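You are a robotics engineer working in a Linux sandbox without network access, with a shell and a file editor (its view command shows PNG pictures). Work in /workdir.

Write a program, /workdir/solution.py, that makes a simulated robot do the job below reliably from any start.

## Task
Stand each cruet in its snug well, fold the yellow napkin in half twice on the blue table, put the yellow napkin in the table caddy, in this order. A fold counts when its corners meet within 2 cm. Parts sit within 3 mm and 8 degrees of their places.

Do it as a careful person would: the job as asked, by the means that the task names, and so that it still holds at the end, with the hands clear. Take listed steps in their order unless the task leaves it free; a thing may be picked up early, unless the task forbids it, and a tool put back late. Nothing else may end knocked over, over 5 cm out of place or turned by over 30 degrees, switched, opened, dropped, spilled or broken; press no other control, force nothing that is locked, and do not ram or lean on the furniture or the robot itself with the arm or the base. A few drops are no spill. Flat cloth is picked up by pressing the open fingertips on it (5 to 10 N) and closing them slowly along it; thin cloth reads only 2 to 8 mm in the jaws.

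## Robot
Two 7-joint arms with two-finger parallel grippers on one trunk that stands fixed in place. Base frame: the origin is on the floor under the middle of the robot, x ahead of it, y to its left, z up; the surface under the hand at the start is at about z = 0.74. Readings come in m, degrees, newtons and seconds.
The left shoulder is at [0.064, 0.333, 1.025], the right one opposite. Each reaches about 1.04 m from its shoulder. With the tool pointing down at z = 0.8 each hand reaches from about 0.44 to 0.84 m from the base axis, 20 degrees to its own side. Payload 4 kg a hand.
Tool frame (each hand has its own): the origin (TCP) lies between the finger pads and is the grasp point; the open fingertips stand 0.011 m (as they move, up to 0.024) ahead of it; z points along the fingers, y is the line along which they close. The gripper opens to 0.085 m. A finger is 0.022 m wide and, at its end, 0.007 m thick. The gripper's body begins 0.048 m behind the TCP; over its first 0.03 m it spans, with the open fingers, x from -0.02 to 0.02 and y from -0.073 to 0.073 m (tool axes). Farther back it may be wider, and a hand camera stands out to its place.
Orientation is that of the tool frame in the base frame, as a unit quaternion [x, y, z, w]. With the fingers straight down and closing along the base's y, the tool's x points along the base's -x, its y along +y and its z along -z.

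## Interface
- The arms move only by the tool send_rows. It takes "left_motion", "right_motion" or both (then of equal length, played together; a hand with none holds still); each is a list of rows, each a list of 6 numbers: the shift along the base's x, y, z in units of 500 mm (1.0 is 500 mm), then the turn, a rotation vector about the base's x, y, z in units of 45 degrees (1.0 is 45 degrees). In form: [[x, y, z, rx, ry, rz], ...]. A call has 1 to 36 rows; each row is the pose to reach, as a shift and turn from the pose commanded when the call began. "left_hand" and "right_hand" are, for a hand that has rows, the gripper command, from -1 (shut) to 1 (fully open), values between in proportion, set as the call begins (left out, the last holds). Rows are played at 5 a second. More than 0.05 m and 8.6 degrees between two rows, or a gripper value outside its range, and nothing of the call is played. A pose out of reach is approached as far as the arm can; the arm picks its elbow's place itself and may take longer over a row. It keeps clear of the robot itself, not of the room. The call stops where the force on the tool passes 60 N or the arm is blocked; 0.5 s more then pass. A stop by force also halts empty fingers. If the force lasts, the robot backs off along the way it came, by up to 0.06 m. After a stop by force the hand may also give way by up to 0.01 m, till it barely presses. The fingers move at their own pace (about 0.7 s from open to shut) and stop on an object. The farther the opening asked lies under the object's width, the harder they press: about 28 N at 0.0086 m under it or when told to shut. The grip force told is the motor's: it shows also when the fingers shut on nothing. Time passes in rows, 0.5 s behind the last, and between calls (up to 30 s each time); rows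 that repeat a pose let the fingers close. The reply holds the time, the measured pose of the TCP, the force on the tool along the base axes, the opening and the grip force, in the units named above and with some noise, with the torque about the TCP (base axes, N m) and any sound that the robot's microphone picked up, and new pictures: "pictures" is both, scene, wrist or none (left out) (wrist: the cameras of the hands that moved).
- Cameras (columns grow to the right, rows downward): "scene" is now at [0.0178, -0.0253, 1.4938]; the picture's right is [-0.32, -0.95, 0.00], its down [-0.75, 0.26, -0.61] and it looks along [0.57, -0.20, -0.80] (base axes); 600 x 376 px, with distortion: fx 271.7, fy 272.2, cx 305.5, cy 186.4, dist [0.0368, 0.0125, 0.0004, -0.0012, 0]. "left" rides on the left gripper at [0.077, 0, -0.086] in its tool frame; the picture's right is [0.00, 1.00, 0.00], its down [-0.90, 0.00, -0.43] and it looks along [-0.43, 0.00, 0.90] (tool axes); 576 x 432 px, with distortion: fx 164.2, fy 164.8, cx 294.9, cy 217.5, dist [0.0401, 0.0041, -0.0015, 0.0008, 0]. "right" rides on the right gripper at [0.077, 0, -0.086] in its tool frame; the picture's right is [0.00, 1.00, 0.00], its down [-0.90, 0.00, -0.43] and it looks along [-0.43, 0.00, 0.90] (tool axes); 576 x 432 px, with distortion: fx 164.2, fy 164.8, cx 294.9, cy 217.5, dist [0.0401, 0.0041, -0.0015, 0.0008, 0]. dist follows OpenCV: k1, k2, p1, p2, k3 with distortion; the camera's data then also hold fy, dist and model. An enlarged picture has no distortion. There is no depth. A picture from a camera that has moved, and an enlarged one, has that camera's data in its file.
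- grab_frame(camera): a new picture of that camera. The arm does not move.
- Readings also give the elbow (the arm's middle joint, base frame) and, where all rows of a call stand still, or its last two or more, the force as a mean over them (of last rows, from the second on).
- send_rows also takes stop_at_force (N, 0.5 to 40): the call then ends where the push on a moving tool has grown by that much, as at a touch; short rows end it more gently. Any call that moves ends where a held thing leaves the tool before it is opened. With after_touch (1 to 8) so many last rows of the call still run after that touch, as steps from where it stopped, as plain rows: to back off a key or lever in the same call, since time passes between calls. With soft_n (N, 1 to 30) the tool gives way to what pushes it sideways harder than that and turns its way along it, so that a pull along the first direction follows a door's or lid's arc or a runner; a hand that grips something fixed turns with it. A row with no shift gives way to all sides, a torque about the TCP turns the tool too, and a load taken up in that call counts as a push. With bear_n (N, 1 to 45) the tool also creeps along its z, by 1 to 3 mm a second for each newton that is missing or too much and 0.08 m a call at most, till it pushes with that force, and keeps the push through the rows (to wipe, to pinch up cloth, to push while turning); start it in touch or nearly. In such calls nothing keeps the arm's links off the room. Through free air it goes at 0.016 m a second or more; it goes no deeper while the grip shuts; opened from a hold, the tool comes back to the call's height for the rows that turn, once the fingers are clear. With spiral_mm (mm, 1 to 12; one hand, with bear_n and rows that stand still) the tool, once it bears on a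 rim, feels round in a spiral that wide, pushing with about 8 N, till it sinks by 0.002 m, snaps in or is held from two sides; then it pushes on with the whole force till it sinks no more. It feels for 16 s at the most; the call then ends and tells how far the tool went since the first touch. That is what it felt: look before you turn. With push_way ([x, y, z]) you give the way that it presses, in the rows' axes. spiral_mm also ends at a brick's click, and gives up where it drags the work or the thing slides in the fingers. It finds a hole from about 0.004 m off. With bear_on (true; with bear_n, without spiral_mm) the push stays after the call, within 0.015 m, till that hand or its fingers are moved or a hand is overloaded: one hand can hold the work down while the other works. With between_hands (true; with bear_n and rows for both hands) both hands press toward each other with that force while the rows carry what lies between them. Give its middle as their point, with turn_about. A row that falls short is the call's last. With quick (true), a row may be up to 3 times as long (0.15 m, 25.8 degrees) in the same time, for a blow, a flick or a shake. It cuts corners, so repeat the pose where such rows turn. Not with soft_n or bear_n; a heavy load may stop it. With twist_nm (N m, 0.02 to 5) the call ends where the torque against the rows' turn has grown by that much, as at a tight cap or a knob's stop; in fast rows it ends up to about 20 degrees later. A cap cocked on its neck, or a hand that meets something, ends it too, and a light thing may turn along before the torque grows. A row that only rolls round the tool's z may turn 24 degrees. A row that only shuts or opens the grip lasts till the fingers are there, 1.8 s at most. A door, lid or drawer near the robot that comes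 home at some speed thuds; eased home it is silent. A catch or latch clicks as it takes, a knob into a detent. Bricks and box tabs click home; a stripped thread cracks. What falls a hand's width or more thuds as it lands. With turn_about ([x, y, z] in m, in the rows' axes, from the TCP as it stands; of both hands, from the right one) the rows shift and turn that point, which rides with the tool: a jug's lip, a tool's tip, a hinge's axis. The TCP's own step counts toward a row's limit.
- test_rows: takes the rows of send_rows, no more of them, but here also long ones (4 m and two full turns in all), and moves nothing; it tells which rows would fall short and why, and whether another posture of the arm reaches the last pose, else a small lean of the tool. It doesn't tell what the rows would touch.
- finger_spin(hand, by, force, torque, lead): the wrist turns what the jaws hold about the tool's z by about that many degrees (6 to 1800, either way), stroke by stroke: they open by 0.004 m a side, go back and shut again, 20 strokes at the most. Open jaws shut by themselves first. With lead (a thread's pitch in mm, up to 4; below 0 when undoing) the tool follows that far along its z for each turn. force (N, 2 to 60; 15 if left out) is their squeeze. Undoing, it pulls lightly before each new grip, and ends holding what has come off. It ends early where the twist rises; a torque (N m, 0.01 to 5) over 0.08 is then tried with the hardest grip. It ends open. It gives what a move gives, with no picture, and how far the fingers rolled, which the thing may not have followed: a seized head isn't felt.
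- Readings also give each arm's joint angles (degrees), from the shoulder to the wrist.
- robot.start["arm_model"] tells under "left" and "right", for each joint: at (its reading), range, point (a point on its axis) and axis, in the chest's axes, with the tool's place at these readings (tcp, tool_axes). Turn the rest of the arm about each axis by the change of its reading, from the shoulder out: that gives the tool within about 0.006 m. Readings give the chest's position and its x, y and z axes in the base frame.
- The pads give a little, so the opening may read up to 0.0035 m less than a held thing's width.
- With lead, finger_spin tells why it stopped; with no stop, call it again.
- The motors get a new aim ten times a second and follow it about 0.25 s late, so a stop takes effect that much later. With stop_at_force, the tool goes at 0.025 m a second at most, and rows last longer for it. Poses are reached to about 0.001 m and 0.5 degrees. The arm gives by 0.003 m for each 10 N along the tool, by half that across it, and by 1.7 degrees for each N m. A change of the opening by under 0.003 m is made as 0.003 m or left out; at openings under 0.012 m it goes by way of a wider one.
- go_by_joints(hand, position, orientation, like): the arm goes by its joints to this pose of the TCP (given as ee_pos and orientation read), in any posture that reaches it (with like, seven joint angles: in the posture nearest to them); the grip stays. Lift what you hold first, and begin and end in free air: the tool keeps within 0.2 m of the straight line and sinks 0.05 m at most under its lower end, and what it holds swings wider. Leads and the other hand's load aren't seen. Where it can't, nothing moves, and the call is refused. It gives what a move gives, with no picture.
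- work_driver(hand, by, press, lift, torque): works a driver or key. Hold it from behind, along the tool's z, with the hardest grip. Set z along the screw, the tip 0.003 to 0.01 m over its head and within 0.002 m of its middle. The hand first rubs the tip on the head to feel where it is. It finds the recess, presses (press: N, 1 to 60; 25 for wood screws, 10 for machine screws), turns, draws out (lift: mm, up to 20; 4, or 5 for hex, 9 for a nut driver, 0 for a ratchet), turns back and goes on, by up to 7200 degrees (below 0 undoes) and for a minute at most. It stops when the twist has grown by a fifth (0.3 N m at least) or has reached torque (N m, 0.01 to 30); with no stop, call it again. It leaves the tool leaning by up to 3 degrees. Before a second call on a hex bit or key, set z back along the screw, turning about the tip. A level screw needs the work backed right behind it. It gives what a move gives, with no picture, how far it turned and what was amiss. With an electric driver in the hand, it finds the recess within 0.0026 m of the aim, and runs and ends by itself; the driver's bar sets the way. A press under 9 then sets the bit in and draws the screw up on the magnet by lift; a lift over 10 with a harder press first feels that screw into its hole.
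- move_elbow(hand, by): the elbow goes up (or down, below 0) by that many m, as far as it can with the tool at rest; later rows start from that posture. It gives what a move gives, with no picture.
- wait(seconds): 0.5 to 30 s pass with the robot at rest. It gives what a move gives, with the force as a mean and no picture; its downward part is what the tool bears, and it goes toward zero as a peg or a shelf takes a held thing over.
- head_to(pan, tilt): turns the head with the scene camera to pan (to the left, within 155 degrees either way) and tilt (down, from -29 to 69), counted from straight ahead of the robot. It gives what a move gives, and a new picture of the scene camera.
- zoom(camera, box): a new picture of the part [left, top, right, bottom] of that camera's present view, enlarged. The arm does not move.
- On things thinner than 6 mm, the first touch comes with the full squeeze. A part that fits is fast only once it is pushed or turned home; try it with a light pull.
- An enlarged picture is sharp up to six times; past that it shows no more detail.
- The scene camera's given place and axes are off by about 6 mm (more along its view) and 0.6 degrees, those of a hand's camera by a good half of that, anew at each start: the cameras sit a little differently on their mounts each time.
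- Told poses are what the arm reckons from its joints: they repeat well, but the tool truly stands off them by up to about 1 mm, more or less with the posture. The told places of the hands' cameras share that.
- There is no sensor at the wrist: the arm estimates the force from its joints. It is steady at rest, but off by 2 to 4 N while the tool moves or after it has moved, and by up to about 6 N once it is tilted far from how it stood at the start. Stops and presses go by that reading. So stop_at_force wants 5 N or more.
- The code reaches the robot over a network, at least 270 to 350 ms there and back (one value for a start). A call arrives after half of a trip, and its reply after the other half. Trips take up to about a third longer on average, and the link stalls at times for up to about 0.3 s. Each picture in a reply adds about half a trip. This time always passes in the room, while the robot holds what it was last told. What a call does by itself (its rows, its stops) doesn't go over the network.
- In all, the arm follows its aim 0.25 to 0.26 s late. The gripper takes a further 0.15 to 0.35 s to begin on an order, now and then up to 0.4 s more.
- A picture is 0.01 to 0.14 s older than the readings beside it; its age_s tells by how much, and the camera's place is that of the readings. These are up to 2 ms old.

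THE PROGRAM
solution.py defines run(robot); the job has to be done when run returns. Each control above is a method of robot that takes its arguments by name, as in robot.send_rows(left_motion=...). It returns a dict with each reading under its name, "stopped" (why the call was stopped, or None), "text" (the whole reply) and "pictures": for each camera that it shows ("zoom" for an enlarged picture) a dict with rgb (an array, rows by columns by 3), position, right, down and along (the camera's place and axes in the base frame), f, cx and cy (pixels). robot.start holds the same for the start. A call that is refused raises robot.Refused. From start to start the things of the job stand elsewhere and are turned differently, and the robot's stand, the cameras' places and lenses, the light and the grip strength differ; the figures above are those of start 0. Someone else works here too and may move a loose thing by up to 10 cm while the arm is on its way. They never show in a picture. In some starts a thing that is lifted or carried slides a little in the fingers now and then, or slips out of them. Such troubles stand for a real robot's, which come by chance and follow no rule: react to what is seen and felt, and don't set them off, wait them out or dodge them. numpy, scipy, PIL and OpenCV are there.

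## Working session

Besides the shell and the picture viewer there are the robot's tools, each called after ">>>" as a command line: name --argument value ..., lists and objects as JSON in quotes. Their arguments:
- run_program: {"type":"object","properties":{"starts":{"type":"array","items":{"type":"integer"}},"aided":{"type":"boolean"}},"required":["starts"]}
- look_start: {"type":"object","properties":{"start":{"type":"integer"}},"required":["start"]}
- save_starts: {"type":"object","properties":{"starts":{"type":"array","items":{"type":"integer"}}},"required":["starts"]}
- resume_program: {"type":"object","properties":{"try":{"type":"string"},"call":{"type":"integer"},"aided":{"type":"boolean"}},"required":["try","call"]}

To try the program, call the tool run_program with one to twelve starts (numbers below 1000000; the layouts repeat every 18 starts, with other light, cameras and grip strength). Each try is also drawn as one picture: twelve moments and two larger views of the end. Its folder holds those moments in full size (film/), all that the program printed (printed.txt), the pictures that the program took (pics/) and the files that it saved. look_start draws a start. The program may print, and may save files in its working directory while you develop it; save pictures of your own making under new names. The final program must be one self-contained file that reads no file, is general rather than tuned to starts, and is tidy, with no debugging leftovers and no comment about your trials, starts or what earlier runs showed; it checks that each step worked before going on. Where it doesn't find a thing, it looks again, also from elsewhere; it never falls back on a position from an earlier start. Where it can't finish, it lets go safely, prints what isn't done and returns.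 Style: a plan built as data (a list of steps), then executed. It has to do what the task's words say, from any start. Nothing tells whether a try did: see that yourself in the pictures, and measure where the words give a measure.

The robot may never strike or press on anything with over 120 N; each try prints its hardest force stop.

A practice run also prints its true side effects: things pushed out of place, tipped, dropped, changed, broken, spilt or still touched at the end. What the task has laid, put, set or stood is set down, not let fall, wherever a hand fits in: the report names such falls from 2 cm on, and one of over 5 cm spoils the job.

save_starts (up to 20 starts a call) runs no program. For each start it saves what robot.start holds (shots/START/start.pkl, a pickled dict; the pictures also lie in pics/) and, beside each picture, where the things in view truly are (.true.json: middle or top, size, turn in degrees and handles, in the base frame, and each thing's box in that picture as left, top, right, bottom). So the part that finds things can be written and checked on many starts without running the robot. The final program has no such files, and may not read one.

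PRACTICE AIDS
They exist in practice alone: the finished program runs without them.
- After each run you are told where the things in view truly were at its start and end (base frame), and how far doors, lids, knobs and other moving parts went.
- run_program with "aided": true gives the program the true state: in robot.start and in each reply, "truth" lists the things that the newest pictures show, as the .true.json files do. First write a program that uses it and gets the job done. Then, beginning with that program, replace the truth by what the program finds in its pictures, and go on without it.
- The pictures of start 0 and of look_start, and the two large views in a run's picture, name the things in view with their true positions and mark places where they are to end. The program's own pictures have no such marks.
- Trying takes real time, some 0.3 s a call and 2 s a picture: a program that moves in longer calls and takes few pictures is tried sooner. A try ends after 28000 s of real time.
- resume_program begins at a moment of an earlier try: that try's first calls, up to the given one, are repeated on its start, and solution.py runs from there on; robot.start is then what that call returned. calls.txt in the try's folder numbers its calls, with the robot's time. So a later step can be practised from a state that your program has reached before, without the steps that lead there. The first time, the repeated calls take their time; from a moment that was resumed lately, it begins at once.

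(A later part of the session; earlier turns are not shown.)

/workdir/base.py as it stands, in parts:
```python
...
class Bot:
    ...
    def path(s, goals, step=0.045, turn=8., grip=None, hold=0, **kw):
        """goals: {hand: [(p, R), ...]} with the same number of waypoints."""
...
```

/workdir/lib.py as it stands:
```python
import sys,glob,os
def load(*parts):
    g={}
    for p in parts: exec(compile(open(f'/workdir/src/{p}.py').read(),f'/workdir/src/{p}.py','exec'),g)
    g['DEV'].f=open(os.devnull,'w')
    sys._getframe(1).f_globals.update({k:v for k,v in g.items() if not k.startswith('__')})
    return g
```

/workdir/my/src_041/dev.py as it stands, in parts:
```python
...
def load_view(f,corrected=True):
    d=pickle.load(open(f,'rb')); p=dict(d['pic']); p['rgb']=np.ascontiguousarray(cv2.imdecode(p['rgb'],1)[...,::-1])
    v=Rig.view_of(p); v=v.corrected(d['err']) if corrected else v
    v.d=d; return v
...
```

>>> run_program --starts '[430,431,432,433,434,435,436,437]' --aided true

```text
start 430: the program ran to its end; ended at 659 s after 263 calls; force stops 0; side effects: none; picture: runs/044_start430/film.png
truly, at the start (base frame, m): table caddy middle [0.675, 0.058, 0.753], turned -94.0 degrees; oil cruet middle [0.681, -0.556, 0.798], turned 163.0 degrees; vinegar cruet middle [0.506, -0.625, 0.793], turned -167.0 degrees; mustard cruet middle [0.629, -0.636, 0.776], turned 45.0 degrees; salt cruet middle [0.711, -0.656, 0.782], turned -11.0 degrees; pepper cruet middle [0.553, -0.599, 0.779], turned -162.0 degrees; herb cruet middle [0.586, -0.686, 0.776], turned 111.0 degrees; yellow napkin middle [0.643, -0.352, 0.749], its own corners [[0.76, -0.193, 0.741], [0.618, -0.208, 0.741], [0.506, -0.505, 0.741], [0.681, -0.489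, 0.741]], 48% lying open; blue table top [0.813, -0.26, 0.74], turned -90.0 degrees; table caddy top [0.642, 0.06, 0.747], turned -94.0 degrees; cork tray middle [0.624, -0.639, 0.747], turned -68.0 degrees
truly, at the end (base frame, m): table caddy middle [0.675, 0.058, 0.753], turned -94.0 degrees; oil cruet middle [0.798, 0.166, 0.799], turned -178.0 degrees; vinegar cruet middle [0.794, 0.109, 0.794], turned -37.0 degrees; mustard cruet middle [0.791, 0.056, 0.777], turned 150.0 degrees; salt cruet middle [0.786, 0.01, 0.783], turned -109.0 degrees; pepper cruet middle [0.785, -0.034, 0.78], turned -96.0 degrees; herb cruet middle [0.782, -0.072, 0.777], turned 112.0 degrees; yellow napkin middle [0.643, -0.352, 0.749], its own corners [[0.76, -0.193, 0.741], [0.618, -0.208, 0.741], [0.506, -0.505, 0.741], [0.681, -0.489, 0.741]], 48% lying open; blue table top [0.813, -0.26, 0.74], turned -90.0 degrees; table caddy top [0.642, 0.06, 0.747], turned -94.0 degrees; coffee jug middle [0.927, 0.4, 0.975], turned 0.0 degrees; radio tuning knob middle [1.049, 0.341, 0.956], turned to 0.0 degrees (shut 0.0, open 270.0); blue t-shirt middle [1.069, 0.116, 0.773], its own corners (two of the hem, then the upper outer ends) [[1.004, 0.114, 0.741], [1.058, 0.11, 0.741], [1.105, 0.018, 0.741], [1.016, 0.189, 0.741]], the middle of its top edge [1.136, 0.104, 0.742], 18% lying open; vitamin tablet middle [0.79, 0.581, 0.907], turned 180.0 degrees; tablet dish middle [0.79, 0.595, 0.91], turned 180.0 degrees; radio volume knob middle [1.049, 0.388, 0.956], turned to 0.0 degrees (shut 0.0, open 270.0)
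truly, parts that move: radio tuning knob turns from 0 (shut) to 270 (open) degrees: 0 at the start, 0 to 0 on the way, 0 at the end; radio volume knob turns from 0 (shut) to 270 (open) degrees: 0 at the start, 0 to 0 on the way, 0 at the end; right buffet top drawer slides from 0 (shut) to 290 (open) mm: 0 at the start, 0 to 0 on the way, 0 at the end
stand cruet 1 of 6 in its well: the herb cruet slipped out of the fingers
stand cruet 3 of 6 in its well: the salt cruet slipped out of the fingers
stand cruet 3 of 6 in its well: the salt cruet is no longer where it was
stand cruet 5 of 6 in its well: the vinegar cruet slipped out of the fingers
Done: the cruets stand in their wells and the folded napkin lies in the caddy.

start 431: the program ran to its end; ended at 799 s after 324 calls; force stops 0; side effects: none; picture: runs/044_start431/film.png
truly, at the start (base frame, m): table caddy middle [0.618, -0.039, 0.753], turned -88.0 degrees; oil cruet middle [0.644, -0.66, 0.798], turned 138.0 degrees; vinegar cruet middle [0.633, -0.754, 0.793], turned -94.0 degrees; mustard cruet middle [0.559, -0.649, 0.776], turned 108.0 degrees; salt cruet middle [0.561, -0.745, 0.782], turned -131.0 degrees; pepper cruet middle [0.508, -0.721, 0.779], turned -143.0 degrees; herb cruet middle [0.453, -0.772, 0.776], turned -128.0 degrees; yellow napkin middle [0.604, -0.452, 0.749], its own corners [[0.685, -0.273, 0.742], [0.538, -0.323, 0.741], [0.554, -0.621, 0.741], [0.671, -0.573, 0.741]], 46% lying open; blue table top [0.763, -0.36, 0.74], turned -90.0 degrees; table caddy top [0.585, -0.04, 0.747], turned -88.0 degrees; cork tray middle [0.555, -0.709, 0.747], turned -94.0 degrees
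truly, at the end (base frame, m): table caddy middle [0.618, -0.039, 0.753], turned -88.0 degrees; oil cruet middle [0.73, 0.081, 0.799], turned 161.0 degrees; vinegar cruet middle [0.732, 0.023, 0.794], turned 18.0 degrees; mustard cruet middle [0.734, -0.029, 0.777], turned 99.0 degrees; salt cruet middle [0.736, -0.077, 0.783], turned -2.0 degrees; pepper cruet middle [0.737, -0.119, 0.78], turned -36.0 degrees; herb cruet middle [0.738, -0.157, 0.777], turned -66.0 degrees; yellow napkin middle [0.607, -0.455, 0.747], its own corners [[0.68, -0.27, 0.741], [0.538, -0.322, 0.741], [0.539, -0.623, 0.741], [0.68, -0.59, 0.741]], 50% lying open; blue table top [0.763, -0.36, 0.74], turned -90.0 degrees; table caddy top [0.585, -0.04, 0.747], turned -88.0 degrees; blue t-shirt middle [1.019, 0.016, 0.773], its own corners (two of the hem, then the upper outer ends) [[0.954, 0.014, 0.741], [1.008, 0.01, 0.741], [1.055, -0.082, 0.741], [0.966, 0.089, 0.741]], the middle of its top edge [1.086, 0.004, 0.742], 18% lying open; coffee jug middle [0.877, 0.3, 0.975], turned 0.0 degrees; radio tuning knob middle [0.999, 0.241, 0.956], turned to 0.0 degrees (shut 0.0, open 270.0)
truly, parts that move: radio tuning knob turns from 0 (shut) to 270 (open) degrees: 0 at the start, 0 to 0 on the way, 0 at the end; radio volume knob turns from 0 (shut) to 270 (open) degrees: 0 at the start, 0 to 0 on the way, 0 at the end; right buffet top drawer slides from 0 (shut) to 290 (open) mm: 0 at the start, 0 to 0 on the way, 0 at the end
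stand cruet 2 of 6 in its well: the pepper cruet slipped out of the fingers
stand cruet 3 of 6 in its well: the salt cruet has shifted in the fingers
stand cruet 4 of 6 in its well: the mustard cruet slipped out of the fingers
stand cruet 4 of 6 in its well: the mustard cruet slipped out of the fingers
stand cruet 6 of 6 in its well: the oil cruet slipped out of the fingers
stand cruet 6 of 6 in its well: the oil cruet slipped out of the fingers
Done: the cruets stand in their wells and the folded napkin lies in the caddy.

start 432: the program ran to its end; ended at 658 s after 260 calls; force stops 0; side effects: none; picture: runs/044_start432/film.png
truly, at the start (base frame, m): table caddy middle [0.61, 0.027, 0.753], turned -91.0 degrees; oil cruet middle [0.687, -0.572, 0.798], turned 10.0 degrees; vinegar cruet middle [0.732, -0.641, 0.793], turned -144.0 degrees; mustard cruet middle [0.613, -0.571, 0.776], turned 31.0 degrees; salt cruet middle [0.618, -0.639, 0.782], turned -41.0 degrees; pepper cruet middle [0.552, -0.595, 0.779], turned -15.0 degrees; herb cruet middle [0.484, -0.691, 0.77], turned -21.0 degrees; yellow napkin middle [0.66, -0.337, 0.749], its own corners [[0.79, -0.19, 0.741], [0.648, -0.19, 0.741], [0.512, -0.48, 0.741], [0.683, -0.477, 0.741]], 48% lying open; blue table top [0.813, -0.26, 0.74], turned -90.0 degrees; table caddy top [0.577, 0.028, 0.747], turned -91.0 degrees
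truly, at the end (base frame, m): table caddy middle [0.61, 0.027, 0.753], turned -91.0 degrees; oil cruet middle [0.728, 0.141, 0.799], turned 66.0 degrees; vinegar cruet middle [0.727, 0.084, 0.794], turned -29.0 degrees; mustard cruet middle [0.726, 0.032, 0.777], turned 144.0 degrees; salt cruet middle [0.725, -0.016, 0.783], turned 125.0 degrees; pepper cruet middle [0.724, -0.058, 0.78], turned 95.0 degrees; herb cruet middle [0.724, -0.097, 0.777], turned -92.0 degrees; yellow napkin middle [0.66, -0.337, 0.749], its own corners [[0.79, -0.19, 0.741], [0.648, -0.19, 0.741], [0.512, -0.48, 0.741], [0.683, -0.477, 0.741]], 48% lying open; blue table top [0.813, -0.26, 0.74], turned -90.0 degrees; table caddy top [0.577, 0.028, 0.747], turned -91.0 degrees; blue t-shirt middle [1.069, 0.116, 0.773], its own corners (two of the hem, then the upper outer ends) [[1.004, 0.114, 0.741], [1.058, 0.11, 0.741], [1.105, 0.018, 0.741], [1.016, 0.189, 0.741]], the middle of its top edge [1.136, 0.104, 0.742], 18% lying open
truly, parts that move: radio tuning knob turns from 0 (shut) to 270 (open) degrees: 0 at the start, 0 to 0 on the way, 0 at the end; radio volume knob turns from 0 (shut) to 270 (open) degrees: 0 at the start, 0 to 0 on the way, 0 at the end
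stand cruet 1 of 6 in its well: the herb cruet slipped out of the fingers
stand cruet 3 of 6 in its well: the salt cruet slipped out of the fingers
stand cruet 5 of 6 in its well: the vinegar cruet slipped out of the fingers
Done: the cruets stand in their wells and the folded napkin lies in the caddy.

start 433: the program ran to its end; ended at 819 s after 302 calls; force stops 0; side effects: none; picture: runs/044_start433/film.png
truly, at the start (base frame, m): table caddy middle [0.687, 0.048, 0.753], turned 0.0 degrees; oil cruet middle [0.695, -0.572, 0.798], turned -94.0 degrees; vinegar cruet middle [0.69, -0.652, 0.793], turned -94.0 degrees; mustard cruet middle [0.616, -0.566, 0.776], turned -94.0 degrees; salt cruet middle [0.643, -0.623, 0.782], turned -2.0 degrees; pepper cruet middle [0.538, -0.601, 0.779], turned -118.0 degrees; herb cruet middle [0.567, -0.671, 0.776], turned 74.0 degrees; yellow napkin middle [0.655, -0.335, 0.749], its own corners [[0.786, -0.19, 0.741], [0.643, -0.19, 0.741], [0.507, -0.478, 0.741], [0.679, -0.474, 0.741]], 47% lying open; blue table top [0.813, -0.26, 0.74], turned -90.0 degrees; table caddy top [0.687, 0.015, 0.747], turned 0.0 degrees
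truly, at the end (base frame, m): table caddy middle [0.687, 0.048, 0.753], turned 0.0 degrees; oil cruet middle [0.666, -0.486, 0.794], turned -92.0 degrees; vinegar cruet middle [0.63, 0.164, 0.794], turned -71.0 degrees; mustard cruet middle [0.682, 0.163, 0.777], turned -144.0 degrees; salt cruet middle [0.73, 0.163, 0.783], turned 53.0 degrees; pepper cruet middle [0.771, 0.164, 0.78], turned -77.0 degrees; herb cruet middle [0.809, 0.163, 0.777], turned 137.0 degrees; yellow napkin middle [0.655, -0.336, 0.749], its own corners [[0.786, -0.19, 0.741], [0.643, -0.19, 0.741], [0.507, -0.477, 0.741], [0.68, -0.477, 0.74]], 47% lying open; blue table top [0.813, -0.26, 0.74], turned -90.0 degrees; table caddy top [0.687, 0.015, 0.747], turned 0.0 degrees; cork tray middle [0.613, -0.606, 0.747], turned -94.0 degrees
truly, parts that move: radio tuning knob turns from 0 (shut) to 270 (open) degrees: 0 at the start, 0 to 0 on the way, 0 at the end; radio volume knob turns from 0 (shut) to 270 (open) degrees: 0 at the start, 0 to 0 on the way, 0 at the end; right buffet top drawer slides from 0 (shut) to 290 (open) mm: 0 at the start, 0 to 0 on the way, 0 at the end
stand cruet 2 of 6 in its well: the pepper cruet slipped out of the fingers
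stand cruet 4 of 6 in its well: the mustard cruet is no longer where it was
stand cruet 4 of 6 in its well: the mustard cruet slipped out of the fingers
stand cruet 6 of 6 in its well: the oil cruet slipped out of the fingers
stand cruet 6 of 6 in its well: the oil cruet is no longer where it was
stand cruet 6 of 6 in its well: the oil cruet is no longer where it was
stand cruet 6 of 6 in its well: the oil cruet is no longer where it was
stand cruet 6 of 6 in its well: the oil cruet is no longer where it was
stand cruet 6 of 6 in its well: the oil cruet is no longer where it was
stand cruet 6 of 6 in its well: the oil cruet is no longer where it was
stand cruet 6 of 6 in its well: the oil cruet is no longer where it was
Not done: stand cruet 6 of 6 in its well

start 434: the program ran to its end; ended at 738 s after 297 calls; force stops 0; side effects: none; picture: runs/044_start434/film.png
truly, at the start (base frame, m): table caddy middle [0.612, -0.044, 0.753], turned -88.0 degrees; oil cruet middle [0.665, -0.692, 0.798], turned -123.0 degrees; vinegar cruet middle [0.677, -0.759, 0.793], turned -2.0 degrees; mustard cruet middle [0.578, -0.67, 0.776], turned -90.0 degrees; salt cruet middle [0.429, -0.674, 0.776], turned -113.0 degrees; pepper cruet middle [0.487, -0.761, 0.779], turned -2.0 degrees; herb cruet middle [0.598, -0.734, 0.776], turned -51.0 degrees; yellow napkin middle [0.559, -0.448, 0.749], its own corners [[0.651, -0.274, 0.741], [0.508, -0.31, 0.741], [0.45, -0.62, 0.741], [0.617, -0.576, 0.741]], 47% lying open; blue table top [0.763, -0.36, 0.74], turned -90.0 degrees; table caddy top [0.579, -0.046, 0.747], turned -88.0 degrees; cork tray middle [0.578, -0.71, 0.747], turned -90.0 degrees
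truly, at the end (base frame, m): table caddy middle [0.612, -0.044, 0.753], turned -88.0 degrees; oil cruet middle [0.724, 0.075, 0.799], turned -30.0 degrees; vinegar cruet middle [0.726, 0.018, 0.794], turned 60.0 degrees; mustard cruet middle [0.728, -0.035, 0.777], turned 29.0 degrees; salt cruet middle [0.729, -0.082, 0.783], turned -91.0 degrees; pepper cruet middle [0.73, -0.124, 0.78], turned 126.0 degrees; herb cruet middle [0.732, -0.161, 0.777], turned 122.0 degrees; yellow napkin middle [0.559, -0.448, 0.749], its own corners [[0.651, -0.274, 0.741], [0.508, -0.31, 0.741], [0.448, -0.62, 0.741], [0.618, -0.576, 0.741]], 47% lying open; blue table top [0.763, -0.36, 0.74], turned -90.0 degrees; table caddy top [0.579, -0.045, 0.747], turned -88.0 degrees; blue t-shirt middle [1.019, 0.016, 0.773], its own corners (two of the hem, then the upper outer ends) [[0.954, 0.014, 0.741], [1.008, 0.01, 0.741], [1.055, -0.082, 0.741], [0.966, 0.089, 0.741]], the middle of its top edge [1.086, 0.004, 0.742], 18% lying open; coffee jug middle [0.877, 0.3, 0.975], turned 0.0 degrees; radio tuning knob middle [0.999, 0.241, 0.956], turned to 0.0 degrees (shut 0.0, open 270.0)
truly, parts that move: radio tuning knob turns from 0 (shut) to 270 (open) degrees: 0 at the start, 0 to 0 on the way, 0 at the end; radio volume knob turns from 0 (shut) to 270 (open) degrees: 0 at the start, 0 to 0 on the way, 0 at the end
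stand cruet 1 of 6 in its well: the herb cruet slipped out of the fingers
stand cruet 3 of 6 in its well: the salt cruet slipped out of the fingers
stand cruet 5 of 6 in its well: the vinegar cruet slipped out of the fingers
Done: the cruets stand in their wells and the folded napkin lies in the caddy.

start 435: the program ran to its end; ended at 652 s after 248 calls; force stops 0; side effects: none; picture: runs/044_start435/film.png
truly, at the start (base frame, m): table caddy middle [0.658, -0.035, 0.753], turned 12.0 degrees; oil cruet middle [0.68, -0.675, 0.798], turned -97.0 degrees; vinegar cruet middle [0.659, -0.766, 0.793], turned -76.0 degrees; mustard cruet middle [0.6, -0.666, 0.776], turned -97.0 degrees; salt cruet middle [0.505, -0.65, 0.782], turned -77.0 degrees; pepper cruet middle [0.628, -0.608, 0.773], turned 49.0 degrees; herb cruet middle [0.511, -0.736, 0.776], turned -97.0 degrees; yellow napkin middle [0.602, -0.414, 0.749], its own corners [[0.707, -0.247, 0.741], [0.565, -0.273, 0.741], [0.477, -0.578, 0.741], [0.65, -0.547, 0.741]], 47% lying open; blue table top [0.763, -0.36, 0.74], turned -90.0 degrees; table caddy top [0.665, -0.068, 0.747], turned 12.0 degrees; cork tray middle [0.596, -0.706, 0.747], turned -97.0 degrees
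truly, at the end (base frame, m): table caddy middle [0.658, -0.035, 0.753], turned 12.0 degrees; oil cruet middle [0.52, 0.052, 0.799], turned -21.0 degrees; vinegar cruet middle [0.577, 0.064, 0.794], turned -12.0 degrees; mustard cruet middle [0.628, 0.075, 0.777], turned -24.0 degrees; salt cruet middle [0.674, 0.085, 0.783], turned -13.0 degrees; pepper cruet middle [0.716, 0.095, 0.78], turned 2.0 degrees; herb cruet middle [0.753, 0.103, 0.777], turned -25.0 degrees; yellow napkin middle [0.604, -0.413, 0.748], its own corners [[0.718, -0.251, 0.741], [0.55, -0.276, 0.741], [0.484, -0.58, 0.741], [0.651, -0.547, 0.741]], 49% lying open; blue table top [0.763, -0.36, 0.74], turned -90.0 degrees; table caddy top [0.665, -0.068, 0.747], turned 12.0 degrees
truly, parts that move: radio tuning knob turns from 0 (shut) to 270 (open) degrees: 0 at the start, 0 to 0 on the way, 0 at the end; radio volume knob turns from 0 (shut) to 270 (open) degrees: 0 at the start, 0 to 0 on the way, 0 at the end; right buffet top drawer slides from 0 (shut) to 290 (open) mm: 0 at the start, 0 to 0 on the way, 0 at the end
stand cruet 2 of 6 in its well: the pepper cruet slipped out of the fingers
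stand cruet 4 of 6 in its well: the mustard cruet slipped out of the fingers
stand cruet 6 of 6 in its well: the oil cruet slipped out of the fingers
Done: the cruets stand in their wells and the folded napkin lies in the caddy.

start 436: the program ran to its end; ended at 588 s after 244 calls; force stops 0; side effects: none; picture: runs/044_start436/film.png
truly, at the start (base frame, m): table caddy middle [0.666, 0.079, 0.753], turned -94.0 degrees; oil cruet middle [0.708, -0.57, 0.798], turned -90.0 degrees; vinegar cruet middle [0.616, -0.654, 0.793], turned -71.0 degrees; mustard cruet middle [0.601, -0.578, 0.776], turned 17.0 degrees; salt cruet middle [0.775, -0.702, 0.776], turned -100.0 degrees; pepper cruet middle [0.7, -0.647, 0.779], turned -110.0 degrees; herb cruet middle [0.506, -0.512, 0.77], turned 63.0 degrees; yellow napkin middle [0.591, -0.334, 0.749], its own corners [[0.703, -0.172, 0.741], [0.56, -0.191, 0.741], [0.46, -0.492, 0.741], [0.632, -0.468, 0.741]], 47% lying open; blue table top [0.813, -0.26, 0.74], turned -90.0 degrees; table caddy top [0.633, 0.082, 0.747], turned -94.0 degrees
truly, at the end (base frame, m): table caddy middle [0.667, 0.079, 0.753], turned -94.0 degrees; oil cruet middle [0.789, 0.188, 0.799], turned -69.0 degrees; vinegar cruet middle [0.785, 0.131, 0.794], turned 94.0 degrees; mustard cruet middle [0.783, 0.078, 0.777], turned 71.0 degrees; salt cruet middle [0.779, 0.031, 0.783], turned 35.0 degrees; pepper cruet middle [0.777, -0.012, 0.78], turned -20.0 degrees; herb cruet middle [0.774, -0.049, 0.777], turned 97.0 degrees; yellow napkin middle [0.591, -0.334, 0.749], its own corners [[0.703, -0.172, 0.741], [0.56, -0.191, 0.741], [0.46, -0.492, 0.741], [0.632, -0.468, 0.741]], 47% lying open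; blue table top [0.813, -0.26, 0.74], turned -90.0 degrees; table caddy top [0.633, 0.082, 0.747], turned -94.0 degrees; coffee jug middle [0.927, 0.4, 0.975], turned 0.0 degrees; vitamin tablet middle [0.79, 0.581, 0.907], turned -180.0 degrees; radio tuning knob middle [1.049, 0.341, 0.956], turned to 0.0 degrees (shut 0.0, open 270.0); tablet dish middle [0.79, 0.595, 0.91], turned -180.0 degrees; vitamin tablet middle [0.778, 0.602, 0.907], turned -180.0 degrees; vitamin tablet middle [0.802, 0.602, 0.907], turned -180.0 degrees
truly, parts that move: radio tuning knob turns from 0 (shut) to 270 (open) degrees: 0 at the start, 0 to 0 on the way, 0 at the end; radio volume knob turns from 0 (shut) to 270 (open) degrees: 0 at the start, 0 to 0 on the way, 0 at the end; right buffet top drawer slides from 0 (shut) to 290 (open) mm: 0 at the start, 0 to 0 on the way, 0 at the end
stand cruet 1 of 6 in its well: the herb cruet slipped out of the fingers
stand cruet 4 of 6 in its well: the vinegar cruet slipped out of the fingers
stand cruet 5 of 6 in its well: the salt cruet slipped out of the fingers
Done: the cruets stand in their wells and the folded napkin lies in the caddy.

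start 437: the program ran to its end; ended at 1967 s after 433 calls; force stops 0; side effects: none; picture: runs/044_start437/film.png
truly, at the start (base frame, m): table caddy middle [0.631, -0.041, 0.753], turned -88.0 degrees; oil cruet middle [0.674, -0.697, 0.798], turned 51.0 degrees; vinegar cruet middle [0.662, -0.781, 0.793], turned 142.0 degrees; mustard cruet middle [0.603, -0.684, 0.776], turned -93.0 degrees; salt cruet middle [0.581, -0.783, 0.782], turned -155.0 degrees; pepper cruet middle [0.553, -0.702, 0.779], turned 148.0 degrees; herb cruet middle [0.485, -0.76, 0.776], turned -151.0 degrees; yellow napkin middle [0.559, -0.442, 0.749], its own corners [[0.68, -0.286, 0.741], [0.531, -0.298, 0.741], [0.422, -0.596, 0.741], [0.593, -0.578, 0.741]], 48% lying open; blue table top [0.763, -0.36, 0.74], turned -90.0 degrees; table caddy top [0.597, -0.042, 0.747], turned -88.0 degrees; cork tray middle [0.601, -0.724, 0.747], turned -93.0 degrees
truly, at the end (base frame, m): table caddy middle [0.631, -0.041, 0.753], turned -88.0 degrees; oil cruet middle [0.674, -0.697, 0.798], turned 51.0 degrees; vinegar cruet middle [0.662, -0.781, 0.793], turned 142.0 degrees; mustard cruet middle [0.603, -0.684, 0.776], turned -93.0 degrees; salt cruet middle [0.581, -0.783, 0.782], turned -155.0 degrees; pepper cruet middle [0.562, -0.693, 0.759], turned 170.0 degrees; herb cruet middle [0.75, -0.158, 0.777], turned -92.0 degrees; yellow napkin middle [0.559, -0.442, 0.749], its own corners [[0.68, -0.286, 0.741], [0.531, -0.298, 0.741], [0.422, -0.596, 0.741], [0.593, -0.578, 0.741]], 48% lying open; blue table top [0.763, -0.36, 0.74], turned -90.0 degrees; table caddy top [0.597, -0.042, 0.747], turned -88.0 degrees; blue t-shirt middle [1.019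, 0.016, 0.773], its own corners (two of the hem, then the upper outer ends) [[0.954, 0.014, 0.741], [1.008, 0.01, 0.741], [1.055, -0.082, 0.741], [0.966, 0.089, 0.741]], the middle of its top edge [1.086, 0.004, 0.742], 18% lying open
truly, parts that move: radio tuning knob turns from 0 (shut) to 270 (open) degrees: 0 at the start, 0 to 0 on the way, 0 at the end
stand cruet 2 of 6 in its well: the pepper cruet slipped out of the fingers
stand cruet 2 of 6 in its well: not found: pepper
stand cruet 2 of 6 in its well: not found: pepper
stand cruet 2 of 6 in its well: not found: pepper
stand cruet 2 of 6 in its well: not found: pepper
stand cruet 2 of 6 in its well: not found: pepper
stand cruet 2 of 6 in its well: not found: pepper
stand cruet 2 of 6 in its well: not found: pepper
Not done: stand cruet 2 of 6 in its well; stand cruet 3 of 6 in its well; stand cruet 4 of 6 in its well; stand cruet 5 of 6 in its well; stand cruet 6 of 6 in its well
```

```bash
cd /workdir; grep -n "oil" runs/044_start433/log.txt | cut -c1-200 | tail -42 | head -24; grep -n "match pepper" runs/044_start437/log.txt | cut -c1-200 | head -20; ls runs/044_start437/*survey.pkl | head -12; ls runs/044_start433/*oil*.pkl
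```

```text
308:refit oil 0.97 [-0.7995  2.1496  0.0792] err [0.5 2.5 1.1]
310:211 zoom right oil_open
311:refit oil 0.74 [-0.1497 -0.6738  0.183 ] err [0.3 1.8 1.2]
313:213 zoom right oil_held
314:refit oil 0.71 [0.8103 1.048  0.1487] err [0.3 1.5 1.2]
318:R DROPPED oil [679, -516, 860]
320:R FAIL stand cruet 6 of 6 in its well the oil cruet slipped out of the fingers
331:match oil 0.84 Stance(foot=array([ 0.6661, -0.4864,  0.7455]), axis=array([-0.    , -0.0002,  1.    ])) False err [ 0.1 -0.4  4. ]
332:PLAN oil 0.0135 30
335:229 zoom right oil_hover
336:sight oil 0.77 0.47 [-0.6144  1.5794 -0.0778] err [-0.5  1.1  3.9]
337:R FAIL stand cruet 6 of 6 in its well the oil cruet is no longer where it was
348:match oil 0.87 Stance(foot=array([ 0.667 , -0.4853,  0.7453]), axis=array([-0.0001, -0.0004,  1.    ])) False err [1.  0.7 3.8]
349:PLAN oil 0.0135 30
352:241 zoom right oil_hover
353:sight oil 0.77 0.55 [-1.7591  0.911  -0.0549] err [-0.8  1.6  3.7]
354:R FAIL stand cruet 6 of 6 in its well the oil cruet is no longer where it was
365:match oil 0.87 Stance(foot=array([ 0.6665, -0.4851,  0.7452]), axis=array([-0.    , -0.0004,  1.    ])) False err [0.5 0.9 3.7]
366:PLAN oil 0.0135 30
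369:253 zoom right oil_hover
370:sight oil 0.77 0.51 [-1.0648  0.5473 -0.0673] err [-0.6  1.4  3.7]
371:R FAIL stand cruet 6 of 6 in its well the oil cruet is no longer where it was
382:match oil 0.86 Stance(foot=array([ 0.6662, -0.4846,  0.7454]), axis=array([-0.0001, -0.0003,  1.    ])) False err [0.2 1.4 3.9]
383:PLAN oil 0.0135 30
34:match pepper 1.01 Stance(foot=array([ 0.5531, -0.7017,  0.7466]), axis=array([-0.0001,  0.    ,  1.    ])) False err [0.1 0.3 0.6]
39:match pepper 1.01 Stance(foot=array([ 0.5531, -0.7017,  0.7466]), axis=array([-0.0001,  0.    ,  1.    ])) True err [0.1 0.3 0.6]
43:match pepper 0.81 Stance(foot=array([ 0.5771, -0.7818,  0.746 ]), axis=array([-0.0001,  0.0001,  1.    ])) True err [ 24.1 -79.8  -0. ]
112:match pepper 0.8 Stance(foot=array([ 0.5773, -0.7822,  0.746 ]), axis=array([-0.0001,  0.    ,  1.    ])) True err [ 15.3 -89.2  20. ]
119:match pepper 0.82 Stance(foot=array([ 0.577 , -0.7833,  0.7459]), axis=array([-0.0001,  0.0001,  1.    ])) True err [ 15.  -90.3  19.9]
126:match pepper 0.74 Stance(foot=array([ 0.5849, -0.7764,  0.7466]), axis=array([-0., -0.,  1.])) True err [ 22.9 -83.4  20.6]
151:match pepper 0.83 Stance(foot=array([ 0.7486, -0.1578,  0.7458]), axis=array([ 0.    , -0.0001,  1.    ])) True err [186.6 535.2  19.8]
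152:match pepper 0.79 Stance(foot=array([ 0.718 , -0.1099,  0.7729]), axis=array([ 0.6617,  0.7149, -0.2261])) True err [177.8 606.7   6.5]
153:match pepper 0.77 Stance(foot=array([ 0.7151, -0.0922,  0.7861]), axis=array([ 0.6778, -0.58  , -0.452 ])) True err [175.5 581.7  12.2]
173:match pepper 0.81 Stance(foot=array([ 0.5774, -0.7822,  0.7461]), axis=array([-0.0001, -0.0001,  1.    ])) True err [ 15.4 -89.2  20.1]
180:match pepper 0.82 Stance(foot=array([ 0.5771, -0.7831,  0.7458]), axis=array([-0.0001,  0.0001,  1.    ])) True err [ 15.1 -90.1  19.8]
187:match pepper 0.74 Stance(foot=array([ 0.5838, -0.7793,  0.7463]), axis=array([-0.    , -0.0001,  1.    ])) True err [ 21.8 -86.3  20.3]
212:match pepper 0.78 Stance(foot=array([ 0.718 , -0.1092,  0.7744]), axis=array([ 0.6587,  0.6997, -0.2766])) True err [177.8 606.9   6.3]
232:match pepper 0.79 Stance(foot=array([ 0.5773, -0.7819,  0.746 ]), axis=array([-0.0001,  0.    ,  1.    ])) True err [ 15.3 -88.9  20. ]
239:match pepper 0.8 Stance(foot=array([ 0.577 , -0.7832,  0.746 ]), axis=array([-0.0001,  0.0001,  1.    ])) True err [ 15.  -90.2  20. ]
246:match pepper 0.82 Stance(foot=array([ 0.5855, -0.7753,  0.7466]), axis=array([0.    , 0.0001, 1.    ])) True err [ 23.5 -82.3  20.6]
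271:match pepper 0.83 Stance(foot=array([ 0.7488, -0.1579,  0.7458]), axis=array([ 0.    , -0.0001,  1.    ])) True err [186.8 535.1  19.8]
272:match pepper 0.81 Stance(foot=array([ 0.7504, -0.152 ,  0.764 ]), axis=array([-0.0985,  0.9927,  0.0698])) True err [185.2 573.8   7.3]
273:match pepper 0.81 Stance(foot=array([ 0.7181, -0.1091,  0.7729]), axis=array([ 0.6773,  0.6785, -0.2845])) True err [178.4 606.2   4.5]
274:match pepper 0.79 Stance(foot=array([ 0.7155, -0.0888,  0.7746]), axis=array([ 0.6839, -0.6753, -0.2761])) True err [176.1 581.9   6.5]
runs/044_start437/v025_survey.pkl
runs/044_start437/v027_survey.pkl
runs/044_start437/v029_survey.pkl
runs/044_start437/v066_survey.pkl
runs/044_start437/v068_survey.pkl
runs/044_start437/v070_survey.pkl
runs/044_start437/v074_survey.pkl
runs/044_start437/v076_survey.pkl
runs/044_start437/v078_survey.pkl
runs/044_start437/v080_survey.pkl
runs/044_start437/v082_survey.pkl
runs/044_start437/v084_survey.pkl
runs/044_start433/v207_oil_hover.pkl
runs/044_start433/v209_oil_near.pkl
runs/044_start433/v211_oil_open.pkl
runs/044_start433/v213_oil_held.pkl
runs/044_start433/v229_oil_hover.pkl
runs/044_start433/v241_oil_hover.pkl
runs/044_start433/v253_oil_hover.pkl
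runs/044_start433/v265_oil_hover.pkl
runs/044_start433/v277_oil_hover.pkl
runs/044_start433/v289_oil_hover.pkl
runs/044_start433/v301_oil_hover.pkl
```

```bash
cd /workdir && cat t_mont.py | head -20; python - <<'EOF'
import sys; sys.path.insert(0,'/workdir')
from lib import *
g=load('core','dev','sight','seen','cruets')
ims=[]
for f in ['044_start433/v229_oil_hover','044_start437/v066_survey','044_start437/v068_survey','044_start437/v070_survey']:
    v=load_view('/workdir/runs/'+f+'.pkl'); ims.append(cv2.resize(v.rgb,(768,576)))
    print([t for t in v.d['truth'] if t['name'] in('oil cruet','pepper cruet')])
cv2.imwrite('/workdir/my/a.png',np.vstack([np.hstack(ims[:2]),np.hstack(ims[2:])])[...,::-1])
EOF
```

```text
import sys, cv2, numpy as np
run=sys.argv[1]; W=int(sys.argv[2]); cols=int(sys.argv[3]); ims=[]
for n in sys.argv[4:]:
    im=cv2.imread(f"runs/{run}/pics/{int(n):03d}_zoom.png")
    s=W/max(im.shape[:2]); im=cv2.resize(im,None,fx=s,fy=s,interpolation=cv2.INTER_AREA)
    c=np.zeros((W*3//4 if im.shape[0]<=W*3//4 else W,W,3),np.uint8); c=np.zeros((W,W,3),np.uint8); c[:im.shape[0],:im.shape[1]]=im
    cv2.putText(c,n,(4,18),0,0.6,(0,255,0),2); ims.append(c)
while len(ims)%cols: ims.append(np.zeros_like(ims[0]))
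cv2.imwrite("my/a.png",np.vstack([np.hstack(ims[i:i+cols]) for i in range(0,len(ims),cols)]))
[{'name': 'oil cruet', 'centre': [0.666, -0.486, 0.794], 'size': [0.046, 0.046, 0.105], 'yaw': -92.0, 'tilt': 3, 'foot_top_z': [0.74, 0.848]}, {'name': 'pepper cruet', 'centre': [0.771, 0.164, 0.78], 'size': [0.026, 0.026, 0.066], 'yaw': -77.0, 'tilt': 0, 'foot_top_z': [0.747, 0.813]}]
[{'name': 'oil cruet', 'centre': [0.674, -0.697, 0.798], 'size': [0.046, 0.046, 0.105], 'yaw': 51.0, 'tilt': 0, 'foot_top_z': [0.746, 0.851]}, {'name': 'pepper cruet', 'centre': [0.562, -0.693, 0.759], 'size': [0.026, 0.026, 0.066], 'yaw': 170.0, 'tilt': 90, 'foot_top_z': [0.745, 0.773]}]
[{'name': 'oil cruet', 'centre': [0.674, -0.697, 0.798], 'size': [0.046, 0.046, 0.105], 'yaw': 51.0, 'tilt': 0, 'foot_top_z': [0.746, 0.851]}, {'name': 'pepper cruet', 'centre': [0.562, -0.693, 0.759], 'size': [0.026, 0.026, 0.066], 'yaw': 170.0, 'tilt': 90, 'foot_top_z': [0.745, 0.773]}]
[{'name': 'oil cruet', 'centre': [0.674, -0.697, 0.798], 'size': [0.046, 0.046, 0.105], 'yaw': 51.0, 'tilt': 0, 'foot_top_z': [0.746, 0.851]}, {'name': 'pepper cruet', 'centre': [0.562, -0.693, 0.759], 'size': [0.026, 0.026, 0.066], 'yaw': 170.0, 'tilt': 90, 'foot_top_z': [0.745, 0.773]}]
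```

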